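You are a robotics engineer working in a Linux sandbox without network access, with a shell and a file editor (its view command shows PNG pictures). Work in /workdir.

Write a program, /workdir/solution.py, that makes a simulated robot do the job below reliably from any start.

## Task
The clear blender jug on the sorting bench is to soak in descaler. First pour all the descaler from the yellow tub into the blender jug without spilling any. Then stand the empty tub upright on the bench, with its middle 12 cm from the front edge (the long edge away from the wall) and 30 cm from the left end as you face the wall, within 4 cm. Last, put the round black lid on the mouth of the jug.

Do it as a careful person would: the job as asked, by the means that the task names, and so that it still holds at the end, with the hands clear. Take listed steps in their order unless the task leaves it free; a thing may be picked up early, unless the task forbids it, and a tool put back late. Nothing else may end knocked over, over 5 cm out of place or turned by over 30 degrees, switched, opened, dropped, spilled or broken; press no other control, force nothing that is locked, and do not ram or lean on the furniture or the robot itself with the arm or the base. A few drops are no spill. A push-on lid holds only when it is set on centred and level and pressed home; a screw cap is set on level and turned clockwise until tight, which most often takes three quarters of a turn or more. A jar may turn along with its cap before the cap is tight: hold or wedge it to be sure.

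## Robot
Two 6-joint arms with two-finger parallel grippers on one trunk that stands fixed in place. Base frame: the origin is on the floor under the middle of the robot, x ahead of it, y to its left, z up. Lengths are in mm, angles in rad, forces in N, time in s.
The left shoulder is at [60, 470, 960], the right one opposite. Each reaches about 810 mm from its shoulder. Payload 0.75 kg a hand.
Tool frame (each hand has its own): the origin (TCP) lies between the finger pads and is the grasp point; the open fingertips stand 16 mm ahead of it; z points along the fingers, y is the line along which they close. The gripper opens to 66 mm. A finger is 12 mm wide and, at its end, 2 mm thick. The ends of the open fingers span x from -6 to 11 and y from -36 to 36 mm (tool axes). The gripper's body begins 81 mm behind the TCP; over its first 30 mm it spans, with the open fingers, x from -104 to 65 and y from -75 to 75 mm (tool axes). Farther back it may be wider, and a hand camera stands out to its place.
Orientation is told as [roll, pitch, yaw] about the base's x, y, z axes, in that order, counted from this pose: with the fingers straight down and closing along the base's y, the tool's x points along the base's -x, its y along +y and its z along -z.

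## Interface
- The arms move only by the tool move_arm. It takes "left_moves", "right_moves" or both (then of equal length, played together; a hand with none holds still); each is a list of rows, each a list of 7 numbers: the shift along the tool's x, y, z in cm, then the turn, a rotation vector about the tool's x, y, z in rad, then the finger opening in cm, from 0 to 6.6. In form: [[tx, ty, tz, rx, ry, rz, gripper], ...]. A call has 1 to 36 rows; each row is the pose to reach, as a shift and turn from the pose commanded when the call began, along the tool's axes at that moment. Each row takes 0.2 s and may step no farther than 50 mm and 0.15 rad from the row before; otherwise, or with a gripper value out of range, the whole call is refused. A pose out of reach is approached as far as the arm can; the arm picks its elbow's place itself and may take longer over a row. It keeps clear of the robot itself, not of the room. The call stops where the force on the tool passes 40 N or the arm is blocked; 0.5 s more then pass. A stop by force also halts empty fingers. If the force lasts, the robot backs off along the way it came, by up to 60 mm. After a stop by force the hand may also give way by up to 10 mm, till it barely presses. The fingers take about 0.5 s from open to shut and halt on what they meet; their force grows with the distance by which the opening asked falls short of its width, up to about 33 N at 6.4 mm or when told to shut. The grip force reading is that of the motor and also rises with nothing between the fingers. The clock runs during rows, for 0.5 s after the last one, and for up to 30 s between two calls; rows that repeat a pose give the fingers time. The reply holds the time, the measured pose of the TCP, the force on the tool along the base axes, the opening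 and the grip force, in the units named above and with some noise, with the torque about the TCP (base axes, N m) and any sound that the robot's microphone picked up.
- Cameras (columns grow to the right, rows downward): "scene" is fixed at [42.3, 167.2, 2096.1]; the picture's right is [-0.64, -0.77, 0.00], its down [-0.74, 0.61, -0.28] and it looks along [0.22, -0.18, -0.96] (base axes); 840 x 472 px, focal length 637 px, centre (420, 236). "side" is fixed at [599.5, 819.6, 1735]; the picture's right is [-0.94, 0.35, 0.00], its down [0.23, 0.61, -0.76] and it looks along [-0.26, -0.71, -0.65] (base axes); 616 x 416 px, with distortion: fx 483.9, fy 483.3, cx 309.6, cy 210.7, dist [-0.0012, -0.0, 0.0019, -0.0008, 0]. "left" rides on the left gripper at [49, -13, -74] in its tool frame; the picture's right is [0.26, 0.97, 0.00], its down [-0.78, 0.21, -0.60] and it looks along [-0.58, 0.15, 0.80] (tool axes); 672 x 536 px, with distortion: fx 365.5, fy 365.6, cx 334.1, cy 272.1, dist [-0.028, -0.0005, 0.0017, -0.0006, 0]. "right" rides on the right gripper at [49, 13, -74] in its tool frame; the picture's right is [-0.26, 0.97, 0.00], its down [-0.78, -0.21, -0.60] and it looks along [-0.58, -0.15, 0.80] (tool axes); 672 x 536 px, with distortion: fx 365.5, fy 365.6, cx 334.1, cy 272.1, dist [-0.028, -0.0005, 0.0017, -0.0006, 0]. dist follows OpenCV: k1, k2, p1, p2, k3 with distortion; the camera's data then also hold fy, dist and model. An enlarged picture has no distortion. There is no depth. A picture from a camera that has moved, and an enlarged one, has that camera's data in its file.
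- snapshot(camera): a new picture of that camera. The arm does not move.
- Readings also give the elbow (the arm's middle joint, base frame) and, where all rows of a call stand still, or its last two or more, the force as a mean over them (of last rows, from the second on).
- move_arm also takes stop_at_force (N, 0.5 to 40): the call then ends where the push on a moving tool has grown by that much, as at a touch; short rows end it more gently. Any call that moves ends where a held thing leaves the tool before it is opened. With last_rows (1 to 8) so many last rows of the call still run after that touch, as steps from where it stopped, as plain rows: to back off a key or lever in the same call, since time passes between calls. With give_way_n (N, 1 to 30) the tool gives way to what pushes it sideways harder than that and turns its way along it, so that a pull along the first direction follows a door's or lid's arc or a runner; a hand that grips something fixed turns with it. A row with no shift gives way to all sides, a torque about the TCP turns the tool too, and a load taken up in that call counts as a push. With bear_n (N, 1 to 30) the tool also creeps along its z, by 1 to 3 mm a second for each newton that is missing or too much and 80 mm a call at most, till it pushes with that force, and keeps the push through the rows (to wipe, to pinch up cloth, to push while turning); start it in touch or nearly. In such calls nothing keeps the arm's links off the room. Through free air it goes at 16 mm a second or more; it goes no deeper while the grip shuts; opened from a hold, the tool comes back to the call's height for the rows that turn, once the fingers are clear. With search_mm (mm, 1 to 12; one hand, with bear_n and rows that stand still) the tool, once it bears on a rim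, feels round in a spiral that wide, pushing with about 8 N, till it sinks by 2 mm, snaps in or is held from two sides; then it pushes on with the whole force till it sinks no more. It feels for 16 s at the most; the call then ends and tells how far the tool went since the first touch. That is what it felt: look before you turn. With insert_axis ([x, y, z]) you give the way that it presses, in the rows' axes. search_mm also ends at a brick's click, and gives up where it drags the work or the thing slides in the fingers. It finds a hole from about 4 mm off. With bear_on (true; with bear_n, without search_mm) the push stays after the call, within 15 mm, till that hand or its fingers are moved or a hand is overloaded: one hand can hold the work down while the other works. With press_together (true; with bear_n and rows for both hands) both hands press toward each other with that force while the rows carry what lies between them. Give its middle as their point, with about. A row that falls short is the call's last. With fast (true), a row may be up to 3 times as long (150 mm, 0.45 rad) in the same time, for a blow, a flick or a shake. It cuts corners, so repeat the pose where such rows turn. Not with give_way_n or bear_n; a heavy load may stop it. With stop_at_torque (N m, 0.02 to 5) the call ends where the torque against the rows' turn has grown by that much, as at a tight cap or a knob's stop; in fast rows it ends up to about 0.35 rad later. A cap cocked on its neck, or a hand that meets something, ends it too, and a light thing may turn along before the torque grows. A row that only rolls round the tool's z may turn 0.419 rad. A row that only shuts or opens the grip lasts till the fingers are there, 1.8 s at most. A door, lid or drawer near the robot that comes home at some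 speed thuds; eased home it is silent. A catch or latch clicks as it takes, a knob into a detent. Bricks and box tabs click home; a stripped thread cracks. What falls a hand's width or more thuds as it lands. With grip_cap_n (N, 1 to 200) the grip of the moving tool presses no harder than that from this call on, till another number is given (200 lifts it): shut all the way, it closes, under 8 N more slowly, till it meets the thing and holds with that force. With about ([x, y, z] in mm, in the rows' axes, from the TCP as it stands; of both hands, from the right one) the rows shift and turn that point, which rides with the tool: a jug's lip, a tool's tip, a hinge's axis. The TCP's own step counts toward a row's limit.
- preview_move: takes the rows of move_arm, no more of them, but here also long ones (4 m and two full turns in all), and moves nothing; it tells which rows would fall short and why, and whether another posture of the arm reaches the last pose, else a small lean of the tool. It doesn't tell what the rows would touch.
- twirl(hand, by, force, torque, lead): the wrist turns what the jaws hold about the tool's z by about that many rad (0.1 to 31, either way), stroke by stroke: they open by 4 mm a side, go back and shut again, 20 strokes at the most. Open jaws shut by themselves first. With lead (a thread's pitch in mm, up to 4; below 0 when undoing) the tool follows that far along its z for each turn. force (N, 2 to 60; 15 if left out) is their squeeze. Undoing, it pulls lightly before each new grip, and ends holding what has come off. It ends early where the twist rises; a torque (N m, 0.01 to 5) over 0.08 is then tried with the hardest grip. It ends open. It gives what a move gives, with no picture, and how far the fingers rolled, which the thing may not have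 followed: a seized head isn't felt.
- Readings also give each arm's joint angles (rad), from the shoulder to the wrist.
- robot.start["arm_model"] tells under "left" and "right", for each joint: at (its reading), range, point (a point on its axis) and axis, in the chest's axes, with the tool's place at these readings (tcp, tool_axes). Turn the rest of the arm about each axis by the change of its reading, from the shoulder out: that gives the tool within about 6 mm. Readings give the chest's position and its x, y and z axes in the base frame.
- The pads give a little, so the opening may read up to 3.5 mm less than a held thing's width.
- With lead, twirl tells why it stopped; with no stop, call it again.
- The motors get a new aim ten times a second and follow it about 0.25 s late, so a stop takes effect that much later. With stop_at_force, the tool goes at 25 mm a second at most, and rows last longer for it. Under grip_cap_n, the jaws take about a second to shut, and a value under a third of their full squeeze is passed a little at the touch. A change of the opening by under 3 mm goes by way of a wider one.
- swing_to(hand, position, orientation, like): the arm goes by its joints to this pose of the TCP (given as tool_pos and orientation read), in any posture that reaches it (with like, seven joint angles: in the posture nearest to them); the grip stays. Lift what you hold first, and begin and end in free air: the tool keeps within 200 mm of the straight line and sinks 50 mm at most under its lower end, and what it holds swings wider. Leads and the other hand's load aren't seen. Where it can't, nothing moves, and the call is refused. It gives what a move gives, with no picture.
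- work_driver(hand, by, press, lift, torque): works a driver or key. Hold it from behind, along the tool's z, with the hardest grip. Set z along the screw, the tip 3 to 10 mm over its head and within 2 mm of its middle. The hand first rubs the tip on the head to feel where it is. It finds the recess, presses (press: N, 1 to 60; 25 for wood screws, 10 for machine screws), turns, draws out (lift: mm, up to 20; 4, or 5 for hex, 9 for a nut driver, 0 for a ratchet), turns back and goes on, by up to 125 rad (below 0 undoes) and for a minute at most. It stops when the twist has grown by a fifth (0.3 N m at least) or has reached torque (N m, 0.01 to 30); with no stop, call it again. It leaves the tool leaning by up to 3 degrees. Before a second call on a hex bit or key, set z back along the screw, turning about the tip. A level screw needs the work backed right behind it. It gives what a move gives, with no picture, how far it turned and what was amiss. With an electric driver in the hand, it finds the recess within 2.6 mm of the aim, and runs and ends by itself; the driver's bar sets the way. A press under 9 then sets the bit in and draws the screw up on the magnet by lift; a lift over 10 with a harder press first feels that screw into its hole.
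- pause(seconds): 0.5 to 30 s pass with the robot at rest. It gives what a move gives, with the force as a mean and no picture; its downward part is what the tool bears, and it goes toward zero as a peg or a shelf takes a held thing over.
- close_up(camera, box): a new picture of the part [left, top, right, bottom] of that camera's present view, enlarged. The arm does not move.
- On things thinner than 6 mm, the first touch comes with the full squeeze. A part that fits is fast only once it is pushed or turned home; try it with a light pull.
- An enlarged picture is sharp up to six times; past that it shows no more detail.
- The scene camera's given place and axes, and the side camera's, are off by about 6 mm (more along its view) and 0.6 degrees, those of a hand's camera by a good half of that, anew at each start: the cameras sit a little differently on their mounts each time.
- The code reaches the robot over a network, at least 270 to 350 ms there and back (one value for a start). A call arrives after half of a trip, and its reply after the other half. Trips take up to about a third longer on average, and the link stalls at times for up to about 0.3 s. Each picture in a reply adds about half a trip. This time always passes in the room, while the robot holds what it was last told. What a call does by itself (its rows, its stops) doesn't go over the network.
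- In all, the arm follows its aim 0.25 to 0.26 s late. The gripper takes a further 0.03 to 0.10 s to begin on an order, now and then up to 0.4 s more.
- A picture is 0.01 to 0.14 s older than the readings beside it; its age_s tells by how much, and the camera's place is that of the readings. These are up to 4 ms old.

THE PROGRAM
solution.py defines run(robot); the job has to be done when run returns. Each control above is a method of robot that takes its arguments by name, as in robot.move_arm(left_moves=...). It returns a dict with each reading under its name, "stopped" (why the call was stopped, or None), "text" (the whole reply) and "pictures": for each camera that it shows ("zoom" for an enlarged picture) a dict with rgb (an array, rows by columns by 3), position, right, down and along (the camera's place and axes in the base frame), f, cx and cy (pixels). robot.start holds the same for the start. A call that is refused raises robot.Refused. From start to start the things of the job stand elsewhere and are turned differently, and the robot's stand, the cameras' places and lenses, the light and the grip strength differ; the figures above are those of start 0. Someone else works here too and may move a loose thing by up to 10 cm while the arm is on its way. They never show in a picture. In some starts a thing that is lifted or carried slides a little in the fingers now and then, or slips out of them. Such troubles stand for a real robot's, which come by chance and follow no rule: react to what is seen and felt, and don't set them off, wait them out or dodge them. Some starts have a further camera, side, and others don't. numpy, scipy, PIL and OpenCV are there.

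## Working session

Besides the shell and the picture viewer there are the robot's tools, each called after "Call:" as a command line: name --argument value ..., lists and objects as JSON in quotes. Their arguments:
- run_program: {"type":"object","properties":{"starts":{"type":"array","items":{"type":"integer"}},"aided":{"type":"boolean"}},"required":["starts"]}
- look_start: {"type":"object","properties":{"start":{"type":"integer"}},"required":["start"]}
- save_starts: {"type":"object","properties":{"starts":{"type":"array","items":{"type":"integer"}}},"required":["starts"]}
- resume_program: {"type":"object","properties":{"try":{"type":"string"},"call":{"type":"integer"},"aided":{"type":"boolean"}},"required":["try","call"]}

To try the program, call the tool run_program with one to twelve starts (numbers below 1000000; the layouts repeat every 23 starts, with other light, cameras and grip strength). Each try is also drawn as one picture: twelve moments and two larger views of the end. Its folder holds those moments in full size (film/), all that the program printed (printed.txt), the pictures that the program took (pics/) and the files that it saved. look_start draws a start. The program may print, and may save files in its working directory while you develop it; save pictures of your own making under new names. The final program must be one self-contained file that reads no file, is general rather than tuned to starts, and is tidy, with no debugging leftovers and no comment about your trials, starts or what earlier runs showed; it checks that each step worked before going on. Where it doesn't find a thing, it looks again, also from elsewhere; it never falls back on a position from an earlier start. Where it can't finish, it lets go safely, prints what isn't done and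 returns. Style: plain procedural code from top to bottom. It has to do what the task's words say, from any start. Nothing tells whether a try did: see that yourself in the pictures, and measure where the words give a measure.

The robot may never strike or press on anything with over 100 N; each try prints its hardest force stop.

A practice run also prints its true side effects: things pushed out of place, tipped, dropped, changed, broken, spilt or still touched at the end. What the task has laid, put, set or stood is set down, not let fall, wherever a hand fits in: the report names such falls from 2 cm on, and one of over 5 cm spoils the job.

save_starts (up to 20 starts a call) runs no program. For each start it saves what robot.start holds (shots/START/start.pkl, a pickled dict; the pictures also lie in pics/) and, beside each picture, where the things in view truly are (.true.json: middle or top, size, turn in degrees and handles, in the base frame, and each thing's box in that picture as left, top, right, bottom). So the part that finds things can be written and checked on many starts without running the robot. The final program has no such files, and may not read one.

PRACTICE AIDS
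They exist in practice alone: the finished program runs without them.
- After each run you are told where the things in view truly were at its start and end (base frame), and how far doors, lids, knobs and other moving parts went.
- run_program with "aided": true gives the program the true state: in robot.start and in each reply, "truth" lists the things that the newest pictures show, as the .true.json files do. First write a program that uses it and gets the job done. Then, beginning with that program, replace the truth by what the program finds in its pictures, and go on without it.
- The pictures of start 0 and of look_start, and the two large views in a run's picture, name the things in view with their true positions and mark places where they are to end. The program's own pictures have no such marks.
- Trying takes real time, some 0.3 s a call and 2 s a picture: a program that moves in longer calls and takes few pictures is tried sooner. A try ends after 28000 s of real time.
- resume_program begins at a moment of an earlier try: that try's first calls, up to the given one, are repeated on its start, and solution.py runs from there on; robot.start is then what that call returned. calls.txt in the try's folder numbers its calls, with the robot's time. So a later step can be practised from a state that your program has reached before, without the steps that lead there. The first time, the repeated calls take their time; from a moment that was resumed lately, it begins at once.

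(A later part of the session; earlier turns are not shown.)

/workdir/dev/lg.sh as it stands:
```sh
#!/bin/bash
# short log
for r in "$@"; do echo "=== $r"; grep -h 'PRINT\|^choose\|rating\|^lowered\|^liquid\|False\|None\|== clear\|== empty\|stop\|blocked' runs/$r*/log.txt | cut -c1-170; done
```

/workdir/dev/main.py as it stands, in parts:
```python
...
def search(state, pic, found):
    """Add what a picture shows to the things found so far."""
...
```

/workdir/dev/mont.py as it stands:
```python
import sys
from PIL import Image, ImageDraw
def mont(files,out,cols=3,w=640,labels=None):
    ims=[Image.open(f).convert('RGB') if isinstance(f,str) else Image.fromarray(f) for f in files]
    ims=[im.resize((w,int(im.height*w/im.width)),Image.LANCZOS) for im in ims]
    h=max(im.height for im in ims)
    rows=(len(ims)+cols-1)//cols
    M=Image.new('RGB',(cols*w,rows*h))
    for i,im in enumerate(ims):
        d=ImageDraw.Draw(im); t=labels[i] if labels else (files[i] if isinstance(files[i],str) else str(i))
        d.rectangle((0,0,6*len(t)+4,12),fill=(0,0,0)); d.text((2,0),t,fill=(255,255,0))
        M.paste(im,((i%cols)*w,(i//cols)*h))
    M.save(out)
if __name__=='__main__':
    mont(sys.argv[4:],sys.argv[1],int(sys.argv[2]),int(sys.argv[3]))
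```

```bash
cd /workdir && dev/lg.sh 018_start2 018_start3 018_start7 | uniq
```

```text
=== 018_start2
choose tub 48 (0.51, 'right', array([ 8. , 48.6, 68. ]), 'lean 55', 'up', array([ 364. ,   88.1, 1104.2]))
choose tub 8 (0.65, 'right', array([63.6,  0. , 68. ]), 'lean 0', 'dn', array([ 492., -208.,  890.]))
pour rating 0.44
== empty_tub #40
liquid False
lowered True: held tub [ 404.1 -195.6  900.6] tilt 1.5 TRUE [ 407. -201.  900.] yaw 0.0 tilt 0 bias [-1.1  0.6  2.3] shift [-9.3  7.3  0. ]
choose lid 26 (0.93, 'right', array([-6.1, -0. , 47.7]), 'lean 50', 'dn', array([ 426.6,   21.4, 1083. ]))
lowered True: held lid [ 434.    22.8 1082.4] tilt 0.6 TRUE [ 436.   20. 1080.] yaw -177.0 tilt 1 bias [-1.8  0.6  1.4] shift [-2.3  6.9  0. ]
   #137 right n6 t315.4 [ 428.9   16.4 1140.5] miss [-1.5 -2.7 -6.8] 0.2 F [ 8.  10.6  8.4] w 0.0 23.2 stopped in row 6 (right hand): the held thing left the tool; the co
PRINT Trouble: the right arm stopped: stopped in row 6 (right hand): the held thing left the tool; the commanded pose is now the measured one.
== clear_away #137
PRINT Trouble: cannot find the jug.
== clear_away #151
PRINT Trouble: cannot find the jug.
== clear_away #160
PRINT Trouble: cannot find the jug.
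== clear_away #169
PRINT Trouble: cannot find the jug.
== clear_away #178
PRINT Trouble: cannot find the jug.
== clear_away #187
PRINT Trouble: cannot find the jug.
== clear_away #196
PRINT Trouble: cannot find the jug.
== clear_away #205
PRINT Not done: put the lid on the jug.
PRINT Not done: leave the tub on its spot.
=== 018_start3
choose tub 54 (0.51, 'right', array([ 63.6, -16. ,  68. ]), 'lean 49', 'dn', array([ 287.5,  123. , 1101.5]))
choose tub 0 None
pour rating -1.00
PRINT Trouble: this grip does not reach the jug.
== clear_away #26
lowered True: held tub [549.6 -82.1 892.1] tilt 1.4 TRUE [550. -94. 900.] yaw -41.0 tilt 0 bias [ 1.2 -3.7  1.6] shift [15.  12.3  0. ]
choose tub 48 (0.31, 'right', array([ 63.6, -16. ,  68. ]), 'lean 49', 'dn', array([ 302.6,  135.2, 1101.5]))
choose tub 0 None
sight tub None TRUE [550. -94. 900.] yaw -41.0 tilt 0 bias [-0.7 -0.8  2.8]
pour rating 0.26
== empty_tub #95
liquid False
lowered True: held tub [544.6 -50.3 904. ] tilt 1.6 TRUE [551. -60. 906.] yaw -22.0 tilt 7 bias [-0.7 -0.8  2.8] shift [7.9 9.8 0. ]
choose lid 30 (0.86, 'left', array([-6.8, -0. , 47.2]), 'lean 55', 'dn', array([ 385. ,   87.2, 1083. ]))
check_hold False: held lid [720.8 191.7 906.3] tilt 0.4 TRUE [716. 198. 880.] yaw -158.0 tilt 0 bias [ 4.8 -1.2 -4.7] shift [15.3  0.6  0. ]
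   #160 left n3 t324.3 [714.3 192.2 940.6] miss [ 0.2 -0.2  0.6] 0.6 F [-15.5   9.9  -2.1] w 0.0 18.0 stopped in row 1 (left hand): the held thing left the tool; the comm
PRINT Trouble: the left arm stopped: stopped in row 1 (left hand): the held thing left the tool; the commanded pose is now the measured one.
== clear_away #160
choose lid 28 (0.6, 'left', array([-6.8, -0. , 47.2]), 'lean 55', 'dn', array([ 400.3,   78.2, 1083. ]))
lowered True: held lid [ 402.4   80.2 1076. ] tilt 1.4 TRUE [ 391.   78. 1075.] yaw -143.0 tilt 2 bias [ 2.7 -5.8 -2.9] shift [21.2  3.   0. ]
=== 018_start7
choose tub 62 None
choose tub 8 (0.93, 'right', array([ 0. , 48.6, 68. ]), 'lean 0', 'dn', array([ 456., -156.,  890.]))
lowered True: held tub [ 372.8 -161.5  899.3] tilt 1.2 TRUE [ 372. -160.  900.] yaw 79.0 tilt 0 bias [-0.2  0.2  1.8] shift [ -4.1 -10.1   0. ]
choose tub 64 (0.98, 'right', array([63.6, 16. , 68. ]), 'lean 49', 'dn', array([ 451.8,  -60.1, 1104.2]))
pour rating 1.00
== empty_tub #85
liquid False
lowered True: held tub [ 411.  -201.2  898.3] tilt 0.7 TRUE [ 410. -201.  900.] yaw 40.0 tilt 0 bias [-0.5 -0.2  2. ] shift [-5.3 -8.3  0. ]
PRINT Trouble: cannot find the jug.
== clear_away #136
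PRINT Trouble: cannot find the jug.
== clear_away #147
PRINT Trouble: cannot find the jug.
== clear_away #158
PRINT Trouble: cannot find the jug.
== clear_away #169
PRINT Trouble: cannot find the jug.
== clear_away #180
choose lid 30 (0.8, 'right', array([-5.3, -0. , 48.1]), 'lean 45', 'dn', array([ 379. ,   16.3, 1083. ]))
sight lid None TRUE [ 609. -238.  879.] yaw 53.0 tilt 0 bias [-0.6 -0.1  0.3]
PRINT Trouble: the right camera has lost sight of the lid.
== clear_away #193
PRINT Trouble: cannot find the jug.
== clear_away #206
PRINT Trouble: cannot find the jug.
== clear_away #217
PRINT Not done: put the lid on the jug.
PRINT Not done: leave the tub on its spot.
```

```bash
cd /workdir && n=$(grep -n 'PRINT' runs/018_start2/log.txt | head -1 | cut -d: -f1); sed -n "$((n-14)),$((n+32))p" runs/018_start2/log.txt | cut -c1-190
```

```text
   #127 right n3 t304.9 [ 428.6   18.2 1126. ] miss [-1.3  0.4 -1.4] 0.3 F [ 4.2  6.6 -3.5] w 49.2 32.9 
 fit #128 lid scene q 0.86 n 66 d [ 0.2 -0.1 -0.3] [ 0.6 -0.2  0. ] at [ 432.1   21.4 1090.8] tilt 0.5 TRUE [ 434.   19. 1089.] yaw -177.0 tilt 0
align_scene True: held lid [ 431.9   21.5 1091.1] tilt 0.2 TRUE [ 434.   19. 1089.] yaw -177.0 tilt 0 bias [-1.8  0.6  1.4] shift [-2.3  6.9  0. ]
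== seat_lid #128
== lower #128
   #129 right n1 t306.8 [ 428.7   18.1 1127.6] miss [ 0.1 -0.1  4.1] 0.3 F [ 9.8 16.5  3.6] w 49.2 32.1 
   #130 right n1 t307.8 [ 429.2   18.6 1127.6] miss [0.5 0.5 2.5] 0.3 F [14.7 21.4  7.6] w 49.2 32.3 
   #131 right n1 t308.8 [ 429.5   19.  1125.7] miss [0.3 0.4 0.6] 0.1 F [14.9 20.1  8.1] w 49.2 32.6 
   #132 right n1 t309.8 [ 429.4   18.8 1120.4] miss [-0.1 -0.2 -2.8] 0.2 F [14.7 22.4  7.7] w 49.2 33.3 
   #133 right n1 t310.8 [ 429.8   18.7 1119. ] miss [ 0.4 -0.1  1.1] 0.1 F [15.7 21.2  8.3] w 49.2 32.0 
   #134 right n1 t311.8 [ 429.9   19.1 1117.4] miss [0.1 0.4 0.9] 0.0 F [14.6 20.3  7.7] w 49.2 32.2 
   #135 right n1 t312.8 [ 430.4   19.1 1117.3] miss [0.5 0.  2.4] 0.2 F [13.4 20.   8.1] w 49.2 32.9 
lowered True: held lid [ 434.    22.8 1082.4] tilt 0.6 TRUE [ 436.   20. 1080.] yaw -177.0 tilt 1 bias [-1.8  0.6  1.4] shift [-2.3  6.9  0. ]
   #137 right n6 t315.4 [ 428.9   16.4 1140.5] miss [-1.5 -2.7 -6.8] 0.2 F [ 8.  10.6  8.4] w 0.0 23.2 stopped in row 6 (right hand): the held thing left the tool; the commanded pose is now 
PRINT Trouble: the right arm stopped: stopped in row 6 (right hand): the held thing left the tool; the commanded pose is now the measured one.
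== clear_away #137
== let_go #137
   #138 right n4 t317.4 [ 429.1   16.  1139.9] miss [ 0.2 -0.4 -0.6] 0.1 F [-1.4 -3.6 -2.3] w 66.0 0.1 
   #139 right n3 t318.8 [ 428.4   14.2 1149.9] miss [-0.7 -1.8  2. ] 0.2 F [-12.2 -17.7 -11.9] w 66.0 0.1 
   #140 right n11 t321.8 [ 397.2  -18.7 1195.4] miss [  4.6   6.1 -14.5] 1.3 F [ 8.5 11.5  1.9] w 66.0 0.0 
== go_home #140
== travel #140
   #141 right n24 t328.5 [ 301.2 -477.5 1157.7] miss [ 0.7 -7.5 -0.4] 2.5 F [12.3  0.9  7.9] w 66.0 0.1 
   #142 right n3 t329.9 [ 298.8 -469.7 1157.5] miss [-1.7  0.3 -0.6] 0.3 F [ 3.5 -1.3 -2. ] w 66.0 0.1 
== cover_jug #142
== go_home #142
 fit #144 lid scene q 0.25 n 175 d [-7.4 20.7  0. ] [ 0. -0.  0.] at [428.3  81.6 879.5] tilt 0.0 TRUE [ 435.   17. 1072.] yaw -177.0 tilt 0
   #146 left n16 t336.2 [ 258.8  229.9 1229.4] miss [-1.2 -0.1 -0.6] 0.6 F [-10.2  13.6 -19.8] w 66.0 0.0 
   #148 left n16 t340.7 [ 305.1  468.7 1154.5] miss [ 4.6 -1.3 -3.6] 1.1 F [12.  -1.2 11.3] w 66.0 0.1 
   #149 right n16 t345.0 [ 255.6 -228.7 1230.1] miss [-4.4  1.3  0.1] 0.8 F [ -9.7 -12.4 -19.3] w 66.0 0.0 
   #151 right n16 t349.5 [ 305.1 -470.4 1155.3] miss [ 4.6 -0.4 -2.8] 1.1 F [10.9  1.4  9.5] w 66.0 0.0 
PRINT Trouble: cannot find the jug.
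== clear_away #151
== go_home #151
== cover_jug #151
== go_home #151
 fit #153 lid scene q 0.24 n 176 d [-8.4 19.7  0. ] [ 0. -0. -0.] at [427.2  80.6 879.5] tilt 0.0 TRUE [ 435.   17. 1072.] yaw -177.0 tilt 0
   #155 left n16 t356.0 [ 256.3  229.7 1233. ] miss [-3.7 -0.3  3. ] 1.3 F [-10.1  13.5 -22.5] w 66.0 0.1 
   #157 left n16 t360.5 [ 302.8  468.9 1158.8] miss [ 2.3 -1.1  0.7] 0.9 F [ 7.7 -1.4 11.2] w 66.0 0.0 
   #158 right n16 t364.6 [ 255.7 -228.2 1231.1] miss [-4.3  1.8  1.1] 1.0 F [ -9.1 -12.9 -19.1] w 66.0 0.0 
   #160 right n16 t369.1 [ 304.2 -469.4 1154.5] miss [ 3.7  0.6 -3.6] 1.0 F [11.9  1.3 11. ] w 66.0 0.0 
PRINT Trouble: cannot find the jug.
== clear_away #160
== go_home #160
== cover_jug #160
== go_home #160
 fit #162 lid scene q 0.26 n 175 d [-6.8 21.1  0. ] [ 0. -0. -0.] at [428.9  82.  879.5] tilt 0.0 TRUE [ 435.   17. 1072.] yaw -177.0 tilt 0
```

```bash
cd /workdir && echo start2; awk '/^choose lid/{f=1} f' runs/018_start2/log.txt | sed -n '8,48p' | cut -c1-175 | grep -v '^==' ; echo start3; awk '/^choose lid/{f=1} f' runs/018_start3/log.txt | sed -n '8,36p' | cut -c1-175| grep -v '^=='; ls runs/018_start2 | grep 'lid.jpg' | tr '\n' ' '; ls runs/018_start3 | grep 'lid.jpg'| tr '\n' ' '
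```

```text
start2
sight lid [ 650.  -102.9  879.5] TRUE [ 653. -109.  879.] yaw 173.0 tilt 0 bias [-1.6  1.   1.1]
   #91 right n5 t243.9 [ 608.1 -142.1  965.6] miss [ 2.7 -1.8 -2.9] 0.5 F [-15.3  -8.2   1.3] w 66.0 0.0 
   #92 right n3 t245.3 [ 608. -139.  967.] miss [ 2.6  1.3 -1.5] 0.4 F [10.1  4.1  4.4] w 66.0 0.2 
   #93 right n4 t246.9 [ 614.6 -130.8  950.9] miss [-3.3 -1.   1.4] 0.3 F [-16.2  -9.3   0.8] w 66.0 0.0 
 fit #94 lid hand q 0.78 n 161 d [ 1.7 -5.   1.7] [-0.2  0.2 -0. ] at [ 651.7 -107.9  881.3] tilt 0.3 TRUE [ 653. -109.  879.] yaw 173.0 tilt 0
sight lid [ 651.9 -107.7  881.5] TRUE [ 653. -109.  879.] yaw 173.0 tilt 0 bias [-1.6  0.7  1.1]
   #95 right n5 t249.4 [ 635.6 -119.7  930.6] miss [0.8 2.4 2. ] 0.1 F [-20.6 -10.1  -0.3] w 66.0 0.1 
 fit #96 lid hand q 0.81 n 165 d [ 0.1 -0.7  0. ] [-0.2  0.1 -0. ] at [ 652.  -108.5  881.5] tilt 0.2 TRUE [ 653. -109.  879.] yaw 173.0 tilt 0
sight lid [ 652.1 -108.3  881.5] TRUE [ 653. -109.  879.] yaw 173.0 tilt 0 bias [-1.6  0.5  1.2]
   #97 right n3 t251.5 [ 642.9 -115.1  913. ] miss [-1.6 -0.4 -1.3] 0.1 F [-20.8 -10.7   1.4] w 66.0 0.2 
 fit #98 lid hand q 0.86 n 129 d [ 0.4  0.1 -0.4] [-0.1 -0.2  0. ] at [ 652.5 -108.2  881.1] tilt 0.2 TRUE [ 653. -109.  879.] yaw 173.0 tilt 0
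sight lid [ 652.4 -108.1  881.1] TRUE [ 653. -109.  879.] yaw 173.0 tilt 0 bias [-1.8  0.6  1.4]
   #99 right n3 t253.6 [ 649.1 -111.9  910. ] miss [1.3 0.1 0.7] 0.3 F [-22.6 -11.8   0.9] w 66.0 0.1 
   #100 right n4 t255.4 [ 650.4 -112.2  910.1] miss [ 1.3 -0.3  0.1] 0.2 F [-17.1  -7.6   1.2] w 49.5 32.8 
 fit #101 lid hand q 0.81 n 128 d [-0.5 -2.3  0.5] [ 0.1  0.3 -0.1] at [19.1 -0.5 22.3] tilt 129.5 TRUE [ 655. -110.  880.] yaw 173.0 tilt 0
check_hold True: held lid [ 654.4 -109.4  881.1] tilt 0.4 TRUE [ 655. -110.  880.] yaw 173.0 tilt 0 bias [-1.8  0.6  1.4] shift [-3.9  7.4  0. ]
   #102 right n6 t258.1 [ 647.7 -113.4  912.6] miss [ -2.7  -1.2 -27.5] 2.4 F [-6.2 -3.1 -9.2] w 49.5 33.1 
   #103 right n6 t260.1 [ 651.  -112.9  933.8] miss [ 0.6 -0.7 -6.3] 0.9 F [14.9  7.  -5. ] w 49.5 32.5 
 fit #104 lid hand q 0.94 n 124 d [-0.   0.1  0.2] [-0.1 -0.5  0.1] at [19.1 -0.4 22.5] tilt 130.0 TRUE [ 655. -111.  903.] yaw 173.0 tilt 1
check_hold True: held lid [ 654.8 -110.2  904.7] tilt 0.6 TRUE [ 655. -111.  903.] yaw 173.0 tilt 1 bias [-1.8  0.6  1.4] shift [-3.9  7.4  0. ]
 fit #105 lid scene q 0.87 n 93 d [-2.6  5.  -0.2] [ 0.  -0.2 -0.3] at [ 652.2 -105.2  904.5] tilt 0.5 TRUE [ 655. -111.  904.] yaw 173.0 tilt 1
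align_scene True: held lid [ 654.8 -110.2  904.7] tilt 0.6 TRUE [ 655. -111.  904.] yaw 173.0 tilt 1 bias [-1.8  0.6  1.4] shift [-1.3  2.4  0. ]
   #106 right n3 t263.0 [ 651.5 -112.8  938.2] miss [ 0.5  0.1 -1.6] 0.2 F [ -0.1  -0.8 -10.5] w 49.5 32.8 
   #107 right n27 t271.9 [ 474.1 -196.2 1160.3] miss [-1.9 -3.7 13.4] 1.7 F [15.8  6.8  3.9] w 49.5 33.0 
   #108 right n27 t278.1 [ 344.5   54.  1146.1] miss [-8.7 -3.9  9.5] 1.5 F [ -8.6 -22.3 -12.4] w 49.2 33.2 
 fit #109 lid hand q 0.98 n 137 d [4.6 0.  3.3] [-0.1  0.2  0. ] at [23.7 -0.4 25.8] tilt 129.8 TRUE [ 352.   54. 1110.] yaw -177.0 tilt 2
check_hold True: held lid [ 348.5   57.5 1111.5] tilt 1.2 TRUE [ 352.   54. 1110.] yaw -177.0 tilt 2 bias [-1.8  0.6  1.4] shift [-1.3  2.4  0. ]
 fit #110 cone scene q 0.98 n 56 d [0.5 0.3 0. ] [ 0. -0. -0.] at [435.1  16.7 963. ] tilt 0.0 TRUE [435.   16.7 963. ] yaw -56.0 tilt 0
 fit #110 rim scene q 0.98 n 54 d [-1. -0. -0.] [-0. -0. -0.] at [434.1  16.7 963. ] tilt 0.0 TRUE [435.   16.7 963. ] yaw -56.0 tilt 0
   #111 right n15 t283.9 [ 428.1   16.2 1140.1] miss [-2.7  2.8 -0.1] 0.4 F [-14.7 -17.5 -12.2] w 49.2 32.2 
 fit #112 lid hand q 0.96 n 135 d [-0.1 -0.1  0.4] [ 0.1 -0.3 -0. ] at [23.6 -0.5 26.1] tilt 130.1 TRUE [ 434.   17. 1103.] yaw -178.0 tilt 0
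check_hold True: held lid [ 431.6   19.5 1105.2] tilt 0.1 TRUE [ 434.   17. 1103.] yaw -178.0 tilt 0 bias [-1.8  0.6  1.4] shift [-1.3  2.4  0. ]
 fit #113 lid scene q 0.89 n 66 d [ 1.  -4.3 -0.3] [ 0.6 -0.2  0.4] at [ 432.7   15.3 1104.9] tilt 0.7 TRUE [ 434.   17. 1104.] yaw -178.0 tilt 1
align_scene True: held lid [ 431.6   19.5 1105.2] tilt 0.1 TRUE [ 434.   17. 1104.] yaw -178.0 tilt 1 bias [-1.8  0.6  1.4] shift [-2.3  6.6  0. ]
   #114 right n3 t287.1 [ 430.3   18.2 1137.8] miss [0.7 0.6 5.4] 0.4 F [-2.4 -2.4  3. ] w 49.2 32.8 
   #115 right n3 t288.4 [ 431.1   18.4 1128.3] miss [ 1.5  0.8 -4.1] 0.3 F [3.9 6.1 7.7] w 49.2 33.0 
   #116 right n3 t289.9 [ 431.    17.9 1127.6] miss [ 1.4  0.3 -4.8] 0.3 F [4.4 6.  2.7] w 49.2 32.0 
start3
sight lid [716.  192.8 872.9] TRUE [715. 197. 879.] yaw -158.0 tilt 0 bias [ 3.7 -1.1 -3.2]
   #144 left n6 t300.7 [652.9 202.4 955.6] miss [-0.9 -1.3 -1.7] 0.8 F [-16.5   8.9   2.1] w 66.0 0.1 
   #145 left n3 t302.1 [656.  202.7 959.2] miss [ 2.2 -1.   1.9] 0.5 F [-6.4  2.   2.2] w 66.0 0.1 
   #146 left n4 t303.8 [669.1 201.5 937.8] miss [-2.1  0.8 -1.8] 0.2 F [-17.4   8.5   3. ] w 66.0 0.0 
 fit #147 lid hand q 0.71 n 155 d [ 3.7 -1.4  4.8] [ 1.7 -0.8  0. ] at [719.7 191.4 877.7] tilt 1.9 TRUE [715. 197. 879.] yaw -158.0 tilt 0
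sight lid [718.9 189.6 877.4] TRUE [715. 197. 879.] yaw -158.0 tilt 0 bias [ 4.8 -0.7 -4.6]
   #148 left n5 t306.8 [695.4 192.2 924.5] miss [ 0.5 -1.6  1.7] 0.9 F [-20.8  12.1   1.2] w 66.0 0.1 
 fit #149 lid hand q 0.70 n 158 d [ 0.3  0.5 -1.1] [ 0.2  0.3 -0. ] at [719.2 190.1 876.2] tilt 0.4 TRUE [715. 197. 879.] yaw -158.0 tilt 0
sight lid [719.5 189.9 876.4] TRUE [715. 197. 879.] yaw -158.0 tilt 0 bias [ 4.9 -1.  -4.8]
   #150 left n4 t309.3 [709.5 191.4 907.3] miss [ 0.9 -0.4 -1. ] 0.2 F [-22.   13.    2.6] w 66.0 0.1 
 fit #151 lid hand q 0.79 n 134 d [-0.2  0.6 -0.5] [-0.   0.3 -0. ] at [719.2 190.5 875.8] tilt 0.3 TRUE [715. 197. 879.] yaw -158.0 tilt 0
sight lid [719.4 190.5 875.9] TRUE [715. 197. 879.] yaw -158.0 tilt 0 bias [ 4.8 -1.2 -4.7]
   #152 left n3 t311.9 [712.9 192.3 903.5] miss [ 0.2  0.6 -0. ] 0.4 F [-21.9  12.1   2.5] w 66.0 0.0 
   #153 left n4 t313.8 [713.7 191.7 903.8] miss [ 0.8 -0.6  0.3] 0.3 F [-18.   10.7   2.1] w 50.8 30.0 
 fit #154 lid hand q 0.75 n 119 d [-0.7  0.6  0.7] [-0.1 -0.   0.4] at [18.8  0.4 21.4] tilt 125.0 TRUE [715. 197. 880.] yaw -158.0 tilt 0
 fit #154 lid hand q 0.58 n 124 d [0.2 0.2 4.6] [ 1.2 -0.4 -1.6] at [19.8  0.  25.4] tilt 125.4 TRUE [715. 197. 880.] yaw -158.0 tilt 0
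check_hold True: held lid [720.4 191.  876.1] tilt 0.4 TRUE [715. 197. 880.] yaw -158.0 tilt 0 bias [ 4.8 -1.2 -4.7] shift [15.3  0.6  0. ]
   #155 left n6 t317.3 [711.5 193.3 904.9] miss [ -2.2   1.6 -28.9] 2.3 F [ 3.7 -3.  -5.8] w 50.8 30.4 
   #156 left n6 t319.4 [713.3 193.1 925.2] miss [-0.4  1.4 -8.6] 0.8 F [ 3.2 -2.3 -9.1] w 50.8 29.8 
   #157 left n3 t321.1 [714.1 192.4 934. ] miss [0.4 0.7 0.2] 0.3 F [ 3.  -1.6 -8.4] w 51.7 0.8 
 fit #158 lid hand q 0.24 n 106 d [-3.1 -0.1 -1.4] [ 0.   0.5 -0. ] at [15.8  0.3 20. ] tilt 124.5 TRUE [716. 198. 880.] yaw -158.0 tilt 0
 fit #158 lid hand q 0.32 n 112 d [-1.2 -0.6 -5.6] [ 0.1  5.  -0.1] at [17.7 -0.2 15.8] tilt 120.1 TRUE [716. 198. 880.] yaw -158.0 tilt 0
check_hold False: held lid [720.8 191.7 906.3] tilt 0.4 TRUE [716. 198. 880.] yaw -158.0 tilt 0 bias [ 4.8 -1.2 -4.7] shift [15.3  0.6  0. ]
 fit #159 lid scene q 0.45 n 113 d [-7.9 -0.2 -0.3] [ 0.1 -0.4  0.2] at [712.9 191.5 906. ] tilt 0.7 TRUE [716. 198. 879.] yaw -158.0 tilt 0
align_scene True: held lid [720.8 191.7 906.3] tilt 0.4 TRUE [716. 198. 879.] yaw -158.0 tilt 0 bias [ 4.8 -1.2 -4.7] shift [23.2  0.8  0. ]
   #160 left n3 t324.3 [714.3 192.2 940.6] miss [ 0.2 -0.2  0.6] 0.6 F [-15.5   9.9  -2.1] w 0.0 18.0 stopped in row 1 (left hand): the held thing left the tool; the commanded
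fit004_lid.jpg fit086_lid.jpg fit089_lid.jpg fit090_lid.jpg fit094_lid.jpg fit096_lid.jpg fit098_lid.jpg fit101_lid.jpg fit104_lid.jpg fit105_lid.jpg fit109_lid.jpg fit112_lid.jpg fit113_lid.jpg fit119_lid.jpg fit128_lid.jpg fit144_lid.jpg fit153_lid.jpg fit162_lid.jpg fit171_lid.jpg fit180_lid.jpg fit189_lid.jpg fit198_lid.jpg fit004_lid.jpg fit061_lid.jpg fit139_lid.jpg fit142_lid.jpg fit143_lid.jpg fit147_lid.jpg fit149_lid.jpg fit151_lid.jpg fit154_lid.jpg fit158_lid.jpg fit159_lid.jpg fit170_lid.jpg fit173_lid.jpg fit174_lid.jpg fit178_lid.jpg fit180_lid.jpg fit182_lid.jpg fit185_lid.jpg fit189_lid.jpg fit190_lid.jpg fit195_lid.jpg fit199_lid.jpg fit200_lid.jpg fit205_lid.jpg fit214_lid.jpg fit233_lid.jpg 
```

```bash
cd /workdir && cat > dev/slides.py <<'E'
import sys,re,glob,numpy as np
for r in sys.argv[1:]:
  for f in sorted(glob.glob(f'runs/{r}*/log.txt')):
    L=open(f).read().split('\n'); print('==',f); w0=None
    for i,l in enumerate(L):
        if l.startswith('check_hold'):
            p=L[i-1]; m=re.search(r' d \[(.*?)\] \[(.*?)\]',p)
            d,a=[np.array(x.split(),float) for x in m.groups()]
            if np.hypot(d[0],d[2])>2.5 or abs(a[1])>2.5 or 'False' in l: print(p[:150])
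        m=re.search(r'#(\d+) .* w ([\d.]+) ([\d.]+)',l)
        if m and l.startswith('   #'):
            w,F=float(m[2]),float(m[3])
            if w0 and w0[1]>15 and w<60 and abs(w-40)>1 and (abs(w-w0[0])>.25 or F<15): print('   width',m[1],w0,(w,F))
            w0=(w,F)
E
python3 dev/slides.py 016 017 018
```

```text
== runs/016_start6/log.txt
   width 137 (2.7, 27.7) (2.4, 28.0)
 fit #202 lid hand q 0.49 n 188 d [ 2.8 -0.2  1.1] [-0.   0.5  0. ] at [22.8  2.9 20.1] tilt 121.1 TRUE [685. -94. 904.] yaw -35.0 tilt 1
== runs/017_start1/log.txt
 fit #100 lid hand q 0.51 n 156 d [-7.7  4.8 11. ] [ 0.9  0.7 -1.5] at [12.2  5.  30. ] tilt 119.7 TRUE [632. -14. 880.] yaw -91.0 tilt 0
 fit #103 lid hand q 0.58 n 135 d [-3.5  1.   6.1] [-0.1 -0.4  0.3] at [15.5  0.3 24. ] tilt 120.8 TRUE [630. -13. 903.] yaw -91.0 tilt 1
== runs/018_start2/log.txt
   width 41 (2.6, 33.1) (2.3, 33.3)
 fit #51 tub hand q 0.97 n 75 d [-7.5 -0.2 -1.5] [ 0.  -1.2  0.1] at [-36.6  48.    6.9] tilt 124.3 TRUE [ 379.   84. 1158.] yaw 85.0 tilt 15
   width 108 (49.5, 33.0) (49.2, 33.2)
 fit #109 lid hand q 0.98 n 137 d [4.6 0.  3.3] [-0.1  0.2  0. ] at [23.7 -0.4 25.8] tilt 129.8 TRUE [ 352.   54. 1110.] yaw -177.0 tilt 2
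   width 137 (49.2, 32.9) (0.0, 23.2)
== runs/018_start3/log.txt
 fit #86 tub hand q 0.77 n 82 d [-1.4 -0.3  3.5] [-0.3  1.1  0.4] at [ 30.9 -63.8   9.6] tilt 130.0 TRUE [ 300.  118. 1169.] yaw 19.0 tilt 16
 fit #100 tub hand q 0.87 n 78 d [-2.3 -0.6 -1.7] [0.2 0.6 0. ] at [ 30.  -64.2   4.8] tilt 130.6 TRUE [ 362.   59. 1170.] yaw 40.0 tilt 101
 fit #106 tub hand q 0.53 n 76 d [4.3 0.4 2. ] [-0.2  1.1  0.4] at [ 34.3 -63.9   6.7] tilt 129.5 TRUE [ 281.  119. 1177.] yaw 18.0 tilt 16
 fit #111 tub hand q 0.72 n 76 d [3.3 0.4 1.9] [-0.4  0.   0.5] at [ 35.1 -63.6   7.8] tilt 130.4 TRUE [541. -64. 943.] yaw -22.0 tilt 7
 fit #154 lid hand q 0.58 n 124 d [0.2 0.2 4.6] [ 1.2 -0.4 -1.6] at [19.8  0.  25.4] tilt 125.4 TRUE [715. 197. 880.] yaw -158.0 tilt 0
   width 157 (50.8, 29.8) (51.7, 0.8)
 fit #158 lid hand q 0.32 n 112 d [-1.2 -0.6 -5.6] [ 0.1  5.  -0.1] at [17.7 -0.2 15.8] tilt 120.1 TRUE [716. 198. 880.] yaw -158.0 tilt 0
 fit #185 lid hand q 0.60 n 125 d [ 2.4 -0.4  3.7] [ 1.7 -2.2 -1.6] at [21.7 -0.3 24.9] tilt 127.3 TRUE [717. 199. 880.] yaw -158.0 tilt 0
== runs/018_start4/log.txt
   width 44 (2.8, 24.2) (2.5, 24.3)
 fit #103 lid hand q 0.47 n 141 d [ 2.9 -0.4  1.9] [ 0.1 12.7  0. ] at [21.3 -0.8 24.2] tilt 116.8 TRUE [614. -94. 906.] yaw -60.0 tilt 0
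== runs/018_start5/log.txt
 fit #41 tub hand q 0.45 n 57 d [-1.  -0.6 -2.2] [ 0.2  0.4 -0.2] at [ 33.6 -64.5   4.8] tilt 131.6 TRUE [ 293.   78. 1157.] yaw 44.0 tilt 102
 fit #47 tub hand q 0.59 n 73 d [-0.9 -0.1 -0.5] [-0.  -2.2  0.3] at [ 34.1 -64.1   4.4] tilt 130.6 TRUE [ 261.  112. 1166.] yaw 16.0 tilt 19
== runs/018_start7/log.txt
 fit #73 tub hand q 0.81 n 78 d [ 2.8 -0.1  0.6] [ 0.1  2.3 -0.1] at [36.  64.7  5.4] tilt 128.5 TRUE [ 372. -162.  928.] yaw 80.0 tilt 1
   width 86 (2.7, 33.3) (2.4, 33.4)
== runs/018_start8/log.txt
 fit #27 tub hand q 0.81 n 50 d [0.6 0.3 3.1] [-0.4  1.1  0.2] at [ 33.6 -63.2   7.6] tilt 129.6 TRUE [ 236.  129. 1132.] yaw -166.0 tilt 17
 fit #33 tub hand q 0.83 n 51 d [ 0.7 -0.3  3.5] [-0.3 -1.   0.3] at [ 34.3 -63.4   8.6] tilt 131.4 TRUE [ 273.   74. 1156.] yaw -160.0 tilt 38
   width 40 (2.7, 30.7) (2.4, 31.2)
 fit #50 tub hand q 0.83 n 49 d [-1.4  0.1  3.4] [-0.1 -0.5  0.1] at [ 33.  -63.7   8.2] tilt 131.0 TRUE [ 274.   78. 1137.] yaw -166.0 tilt 17
 fit #55 tub hand q 0.88 n 51 d [1.6 0.  6.6] [-0.3 -1.5  0.2] at [ 36.2 -63.5  12.5] tilt 131.9 TRUE [ 368. -150.  930.] yaw 121.0 tilt 14
   width 101 (50.7, 31.1) (50.4, 29.3)
```

```bash
cd /workdir && sed -n '/== cover_jug/,/PRINT/p' runs/018_start7/log.txt | grep -v '^   #' | head -12 | cut -c1-170; grep -n 'cone\|rim' runs/018_start7/log.txt | cut -c1-150 | head -30; ls runs/018_start7/pics | sed -n '1,200p' | grep png | tr '\n' ' ' | cut -c1-1500
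```

```text
== cover_jug #125
== go_home #125
 fit #127 cone scene q 0.22 n 54 d [ 6.4 -1.4 -0. ] [-0. -0.  0.] at [ 787.1 -615.7  963. ] tilt 0.0 TRUE [380.3  14.6 963. ] yaw -48.0 tilt 0
 fit #127 rim scene q 0.00 n 0 d [0. 0. 0.] [0. 0. 0.] at [ 780.7 -614.3  963. ] tilt 0.0 TRUE [380.3  14.6 963. ] yaw -48.0 tilt 0
 fit #128 lid scene q 0.89 n 170 d [ 1.2 -4.2  0. ] [ 0. -0. -0.] at [ 629.9 -186.5  879.5] tilt 0.0 TRUE [ 631. -189.  879.] yaw 52.0 tilt 0
 fit #130 cone scene q 0.30 n 56 d [ 6.5 -4.1 -0. ] [-0. -0.  0.] at [ 787.2 -618.4  963. ] tilt 0.0 TRUE [380.3  14.6 963. ] yaw -48.0 tilt 0
 fit #130 rim scene q 0.00 n 0 d [0. 0. 0.] [0. 0. 0.] at [ 780.7 -614.3  963. ] tilt 0.0 TRUE [380.3  14.6 963. ] yaw -48.0 tilt 0
PRINT Trouble: cannot find the jug.
== cover_jug #136
== go_home #136
 fit #138 cone scene q 0.23 n 58 d [ 6.8 -3.1  0. ] [ 0.  0. -0.] at [ 787.5 -617.3  963. ] tilt 0.0 TRUE [380.3  14.6 963. ] yaw -48.0 tilt 0
 fit #138 rim scene q 0.00 n 0 d [0. 0. 0.] [0. 0. 0.] at [ 780.7 -614.3  963. ] tilt 0.0 TRUE [380.3  14.6 963. ] yaw -48.0 tilt 0
6: fit #3 cone scene q 1.00 n 55 d [-4.9  3.1  0. ] [ 0. -0.  0.] at [385.1  25.1 963. ] tilt 0.0 TRUE [380.3  14.6 963. ] yaw -48.0 tilt 0
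7: fit #3 rim scene q 0.93 n 104 d [-1.  -0.6 -0. ] [-0.  0.  0.] at [384.1  24.4 963. ] tilt 0.0 TRUE [380.3  14.6 963. ] yaw -48.0 tilt 0
81: fit #53 cone scene q 1.00 n 55 d [-4.8  3.1 -0. ] [ 0. -0.  0.] at [381.1  15.  963. ] tilt 0.0 TRUE [380.3  14.6 963. ] yaw -48.0 tilt 0
82: fit #53 rim scene q 0.90 n 106 d [-1.1 -1.  -0. ] [-0.  0.  0.] at [380.  14. 963.] tilt 0.0 TRUE [380.3  14.6 963. ] yaw -48.0 tilt 0
132: fit #79 cone scene q 1.00 n 58 d [1.1 0.9 0. ] [-0. -0.  0.] at [380.8  16.1 963. ] tilt 0.0 TRUE [380.3  14.6 963. ] yaw -48.0 tilt 0
133: fit #79 rim scene q 0.70 n 53 d [-0.7 -0.1  0. ] [0. 0. 0.] at [380.1  16.  963. ] tilt 0.0 TRUE [380.3  14.6 963. ] yaw -48.0 tilt 0
142: fit #84 cone scene q 1.00 n 57 d [0.8 0.3 0. ] [ 0. -0.  0.] at [382.9  15.4 963. ] tilt 0.0 TRUE [380.3  14.6 963. ] yaw -48.0 tilt 0
143: fit #84 rim scene q 0.83 n 48 d [-0.8 -1.3 -0. ] [ 0.  0. -0.] at [382.2  14.2 963. ] tilt 0.0 TRUE [380.3  14.6 963. ] yaw -48.0 tilt 0
205: fit #127 cone scene q 0.22 n 54 d [ 6.4 -1.4 -0. ] [-0. -0.  0.] at [ 787.1 -615.7  963. ] tilt 0.0 TRUE [380.3  14.6 963. ] yaw -48.0 tilt 0
206: fit #127 rim scene q 0.00 n 0 d [0. 0. 0.] [0. 0. 0.] at [ 780.7 -614.3  963. ] tilt 0.0 TRUE [380.3  14.6 963. ] yaw -48.0 tilt 0
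208: fit #130 cone scene q 0.30 n 56 d [ 6.5 -4.1 -0. ] [-0. -0.  0.] at [ 787.2 -618.4  963. ] tilt 0.0 TRUE [380.3  14.6 963. ] yaw -48.0 tilt 0
209: fit #130 rim scene q 0.00 n 0 d [0. 0. 0.] [0. 0. 0.] at [ 780.7 -614.3  963. ] tilt 0.0 TRUE [380.3  14.6 963. ] yaw -48.0 tilt 0
219: fit #138 cone scene q 0.23 n 58 d [ 6.8 -3.1  0. ] [ 0.  0. -0.] at [ 787.5 -617.3  963. ] tilt 0.0 TRUE [380.3  14.6 963. ] yaw -48.0 tilt 0
220: fit #138 rim scene q 0.00 n 0 d [0. 0. 0.] [0. 0. 0.] at [ 780.7 -614.3  963. ] tilt 0.0 TRUE [380.3  14.6 963. ] yaw -48.0 tilt 0
222: fit #141 cone scene q 0.25 n 57 d [ 6.4 -0.8 -0. ] [-0. -0.  0.] at [ 787.1 -615.1  963. ] tilt 0.0 TRUE [380.3  14.6 963. ] yaw -48.0 tilt 0
223: fit #141 rim scene q 0.00 n 0 d [0. 0. 0.] [0. 0. 0.] at [ 780.7 -614.3  963. ] tilt 0.0 TRUE [380.3  14.6 963. ] yaw -48.0 tilt 0
233: fit #149 cone scene q 0.25 n 54 d [ 6.4 -1.1 -0. ] [-0. -0.  0.] at [ 787.2 -615.3  963. ] tilt 0.0 TRUE [380.3  14.6 963. ] yaw -48.0 tilt 0
234: fit #149 rim scene q 0.00 n 0 d [0. 0. 0.] [0. 0. 0.] at [ 780.7 -614.3  963. ] tilt 0.0 TRUE [380.3  14.6 963. ] yaw -48.0 tilt 0
236: fit #152 cone scene q 0.28 n 56 d [ 6.4 -0.7 -0. ] [-0. -0.  0.] at [ 787.1 -615.   963. ] tilt 0.0 TRUE [380.3  14.6 963. ] yaw -48.0 tilt 0
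237: fit #152 rim scene q 0.00 n 0 d [0. 0. 0.] [0. 0. 0.] at [ 780.7 -614.3  963. ] tilt 0.0 TRUE [380.3  14.6 963. ] yaw -48.0 tilt 0
247: fit #160 cone scene q 0.17 n 58 d [ 6.5 -3.   0. ] [ 0.  0. -0.] at [ 787.3 -617.2  963. ] tilt 0.0 TRUE [380.3  14.6 963. ] yaw -48.0 tilt 0
248: fit #160 rim scene q 0.00 n 0 d [0. 0. 0.] [0. 0. 0.] at [ 780.7 -614.3  963. ] tilt 0.0 TRUE [380.3  14.6 963. ] yaw -48.0 tilt 0
250: fit #163 cone scene q 0.25 n 54 d [ 6.5 -1.4 -0. ] [-0. -0.  0.] at [ 787.2 -615.6  963. ] tilt 0.0 TRUE [380.3  14.6 963. ] yaw -48.0 tilt 0
251: fit #163 rim scene q 0.00 n 0 d [0. 0. 0.] [0. 0. 0.] at [ 780.7 -614.3  963. ] tilt 0.0 TRUE [380.3  14.6 963. ] yaw -48.0 tilt 0
261: fit #171 cone scene q 0.24 n 53 d [ 6.5 -1.2 -0. ] [-0. -0.  0.] at [ 787.2 -615.5  963. ] tilt 0.0 TRUE [380.3  14.6 963. ] yaw -48.0 tilt 0
262: fit #171 rim scene q 0.00 n 0 d [0. 0. 0.] [0. 0. 0.] at [ 780.7 -614.3  963. ] tilt 0.0 TRUE [380.3  14.6 963. ] yaw -48.0 tilt 0
264: fit #174 cone scene q 0.21 n 58 d [ 6.7 -3.1  0. ] [-0.  0. -0.] at [ 787.5 -617.4  963. ] tilt 0.0 TRUE [380.3  14.6 963. ] yaw -48.0 tilt 0
265: fit #174 rim scene q 0.00 n 0 d [0. 0. 0.] [0. 0. 0.] at [ 780.7 -614.3  963. ] tilt 0.0 TRUE [380.3  14.6 963. ] yaw -48.0 tilt 0
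275: fit #182 cone scene q 0.17 n 58 d [ 6.6 -3.2  0. ] [ 0.  0. -0.] at [ 787.4 -617.5  963. ] tilt 0.0 TRUE [380.3  14.6 963. ] yaw -48.0 tilt 0
276: fit #182 rim scene q 0.00 n 0 d [0. 0. 0.] [0. 0. 0.] at [ 780.7 -614.3  963. ] tilt 0.0 TRUE [380.3  14.6 963. ] yaw -48.0 tilt 0
000_left.png 000_right.png 000_scene.png 000_side.png 001_scene.png 002_zoom.png 003_zoom.png 005_zoom.png 009_zoom.png 010_right.png 018_right.png 020_right.png 023_right.png 026_right.png 031_right.png 032_zoom.png 037_right.png 038_zoom.png 053_scene.png 063_scene.png 064_zoom.png 065_zoom.png 066_zoom.png 070_zoom.png 071_right.png 077_right.png 079_right.png 082_right.png 085_right.png 089_right.png 090_zoom.png 094_right.png 095_zoom.png 096_zoom.png 099_right.png 100_zoom.png 101_zoom.png 109_right.png 110_zoom.png 117_right.png 118_zoom.png 123_right.png 124_zoom.png 138_scene.png 148_scene.png 149_zoom.png 150_scene.png 151_zoom.png 152_zoom.png 153_scene.png 154_zoom.png 156_left.png 160_right.png 162_scene.png 163_zoom.png 164_zoom.png 165_scene.png 166_zoom.png 168_left.png 171_right.png 174_scene.png 175_zoom.png 176_zoom.png 177_scene.png 178_zoom.png 180_left.png 183_right.png 186_scene.png 187_zoom.png 188_zoom.png 189_scene.png 190_zoom.png 192_left.png 195_right.png 198_scene.png 199_zoom.png 200_zoom.png 201_scene.png 202_zoom.png 204_left.png 207_right.png 210_scene.png 211_zoom.png 212_zoom.png 213_scene.png 214_zoom.png 217_zoom.png 218_right.png 223_right.png 226_scene.png 227_zoom.png 228_zoom.png 229_scene.png 230_zoom.png 232_left.png 235_right.png 237_scene.png 238_zoom.png 239_zoom.png 240_scene.png 
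```

```bash
cd /workdir && sed -n '/^choose tub/,/== let_go/p' runs/018_start8/log.txt | grep -v '^   #\|^==\|^sight' | sed -n '1p;7,60p' | sed 's/ bias.*//' | cut -c1-170; R=runs/018_start8; python3 dev/mont.py out/m1.png 4 480 $(ls $R/fit0[2-5]*_tub.jpg | head -14 | tail -12)
```

```text
choose tub 70 (0.93, 'right', array([ 63.6, -16. ,  68. ]), 'lean 49', 'dn', array([ 260.3,   84.6, 1104.2]))
 fit #19 tub hand q 0.79 n 66 d [-0.6  1.2 -0.1] [-0.2 -0.4 -0.9] at [ 32.7 -64.    3.8] tilt 130.9 TRUE [ 326. -165.  900.] yaw 120.0 tilt 0
 fit #19 tub hand q 0.82 n 65 d [-1.1  0.9 -0.1] [-0.6 -0.7 -1.2] at [ 32.2 -64.2   3.9] tilt 131.3 TRUE [ 326. -165.  900.] yaw 120.0 tilt 0
check_hold True: held tub [ 324.7 -177.6  898.4] tilt 0.7 TRUE [ 326. -165.  900.] yaw 120.0 tilt 0
 fit #22 tub hand q 0.74 n 62 d [0.3 0.5 0.7] [-0.2  0.2 -0. ] at [ 33.  -63.4   4.5] tilt 130.7 TRUE [ 327. -165.  928.] yaw 120.0 tilt 1
 fit #22 tub hand q 0.73 n 48 d [-0.4  0.6  1. ] [-0.4 -1.1  0.1] at [ 32.3 -63.3   4.8] tilt 132.0 TRUE [ 327. -165.  928.] yaw 120.0 tilt 1
check_hold True: held tub [ 324.4 -177.6  926.2] tilt 0.2 TRUE [ 327. -165.  928.] yaw 120.0 tilt 1
 fit #23 tub scene q 1.00 n 108 d [1.5 2.8 0.1] [ 1.  -0.1  1.5] at [ 325.9 -174.9  926.3] tilt 0.9 TRUE [ 327. -165.  928.] yaw 120.0 tilt 2
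align_scene True: held tub [ 324.4 -177.6  926.2] tilt 0.2 TRUE [ 327. -165.  928.] yaw 120.0 tilt 2
pour rating 1.00
 fit #27 tub hand q 0.70 n 49 d [0.5 0.4 0.5] [-0.1  0.3  0. ] at [ 33.5 -63.    5. ] tilt 130.4 TRUE [ 236.  129. 1132.] yaw -166.0 tilt 17
 fit #27 tub hand q 0.81 n 50 d [0.6 0.3 3.1] [-0.4  1.1  0.2] at [ 33.6 -63.2   7.6] tilt 129.6 TRUE [ 236.  129. 1132.] yaw -166.0 tilt 17
check_hold True: held tub [ 239.7  118.  1140.1] tilt 14.0 TRUE [ 236.  129. 1132.] yaw -166.0 tilt 17
 fit #28 tub scene q 0.98 n 126 d [-4.7  2.4 -0.4] [ 1.4  0.9 -1.7] at [ 235.   120.4 1139.8] tilt 15.5 TRUE [ 236.  129. 1132.] yaw -166.0 tilt 17
align_scene True: held tub [ 239.7  118.  1140.1] tilt 14.0 TRUE [ 236.  129. 1132.] yaw -166.0 tilt 17
 fit #29 cone scene q 1.00 n 54 d [1.4 0.2 0. ] [-0.  0. -0.] at [351.8  35.7 963. ] tilt 0.0 TRUE [347.5  47.6 963. ] yaw -20.0 tilt 0
 fit #29 rim scene q 0.98 n 85 d [-1.3 -0.7  0. ] [0. 0. 0.] at [350.5  35.  963. ] tilt 0.0 TRUE [347.5  47.6 963. ] yaw -20.0 tilt 0
 fit #33 tub hand q 0.76 n 47 d [ 0.4 -0.   0.2] [-0.  -0.1  0. ] at [ 34.  -63.1   5.2] tilt 130.5 TRUE [ 273.   74. 1156.] yaw -160.0 tilt 38
 fit #33 tub hand q 0.83 n 51 d [ 0.7 -0.3  3.5] [-0.3 -1.   0.3] at [ 34.3 -63.4   8.6] tilt 131.4 TRUE [ 273.   74. 1156.] yaw -160.0 tilt 38
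check_hold True: held tub [ 279.1   62.  1164.5] tilt 35.2 TRUE [ 273.   74. 1156.] yaw -160.0 tilt 38
 fit #34 tub scene q 0.87 n 120 d [-1.8 -1.2 -0.4] [ 0.5  0.1 -1.5] at [ 277.3   60.8 1164.1] tilt 35.6 TRUE [ 273.   73. 1156.] yaw -160.0 tilt 38
align_scene True: held tub [ 279.1   62.  1164.5] tilt 35.2 TRUE [ 273.   73. 1156.] yaw -160.0 tilt 38
 fit #35 cone scene q 0.93 n 41 d [ 5.1 -2.7  0. ] [0. 0. 0.] at [357.4  33.5 963. ] tilt 0.0 TRUE [362.5  38.6 964. ] yaw -20.0 tilt 10
 fit #43 tub hand q 0.70 n 45 d [ 0.4 -0.7 -0.4] [ 0.  0. -0.] at [ 34.3 -63.8   4.8] tilt 130.4 TRUE [ 326.   47. 1172.] yaw -105.0 tilt 106
 fit #43 tub hand q 0.67 n 48 d [ 1.4 -0.9  0.4] [-0.  -1.7 -0. ] at [ 35.4 -64.    5.6] tilt 132.2 TRUE [ 326.   47. 1172.] yaw -105.0 tilt 106
check_hold True: held tub [ 338.    33.1 1175.9] tilt 104.1 TRUE [ 326.   47. 1172.] yaw -105.0 tilt 106
 fit #44 tub scene q 0.86 n 159 d [-7.4  2.9 -0.2] [-0.9  2.1 -0.9] at [ 330.6   36.  1175.8] tilt 105.5 TRUE [ 326.   47. 1172.] yaw -105.0 tilt 106
align_scene True: held tub [ 338.    33.1 1175.9] tilt 104.1 TRUE [ 326.   47. 1172.] yaw -105.0 tilt 106
 fit #50 tub hand q 0.78 n 50 d [0.2 0.2 1.1] [-0.  0.  0.] at [ 34.5 -63.6   5.9] tilt 130.4 TRUE [ 274.   78. 1137.] yaw -166.0 tilt 17
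 fit #50 tub hand q 0.83 n 49 d [-1.4  0.1  3.4] [-0.1 -0.5  0.1] at [ 33.  -63.7   8.2] tilt 131.0 TRUE [ 274.   78. 1137.] yaw -166.0 tilt 17
check_hold True: held tub [ 277.6   68.4 1143. ] tilt 14.3 TRUE [ 274.   78. 1137.] yaw -166.0 tilt 17
liquid False
 fit #55 tub hand q 0.71 n 49 d [0.4 0.4 0.4] [-0.  -0.1  0.1] at [ 35.  -63.2   6.3] tilt 130.5 TRUE [ 368. -150.  930.] yaw 121.0 tilt 14
 fit #55 tub hand q 0.88 n 51 d [1.6 0.  6.6] [-0.3 -1.5  0.2] at [ 36.2 -63.5  12.5] tilt 131.9 TRUE [ 368. -150.  930.] yaw 121.0 tilt 14
check_hold True: held tub [ 362.4 -164.7  939.3] tilt 1.7 TRUE [ 368. -150.  930.] yaw 121.0 tilt 14
 fit #56 tub scene q 0.67 n 117 d [19.5  1.1 -2.5] [-0.7 -3.6  1.7] at [ 382.  -163.5  936.8] tilt 4.0 TRUE [ 368. -150.  930.] yaw 121.0 tilt 14
 fit #56 tub scene q 0.95 n 120 d [16.8 -1.5 -6. ] [ 4.7 -9.5  1.3] at [ 379.3 -166.2  933.2] tilt 11.7 TRUE [ 368. -150.  930.] yaw 121.0 tilt 14
 fit #56 tub scene q 0.87 n 117 d [11.6 -3.7 -0.7] [-0.  -0.8  1.2] at [ 379.2 -165.4  936. ] tilt 12.4 TRUE [ 368. -150.  930.] yaw 121.0 tilt 14
align_scene True: held tub [ 367.6 -161.7  936.6] tilt 11.7 TRUE [ 368. -150.  930.] yaw 121.0 tilt 14
lowered True: held tub [ 364.7 -164.9  909.7] tilt 0.4 TRUE [ 366. -156.  903.] yaw 121.0 tilt 3
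```

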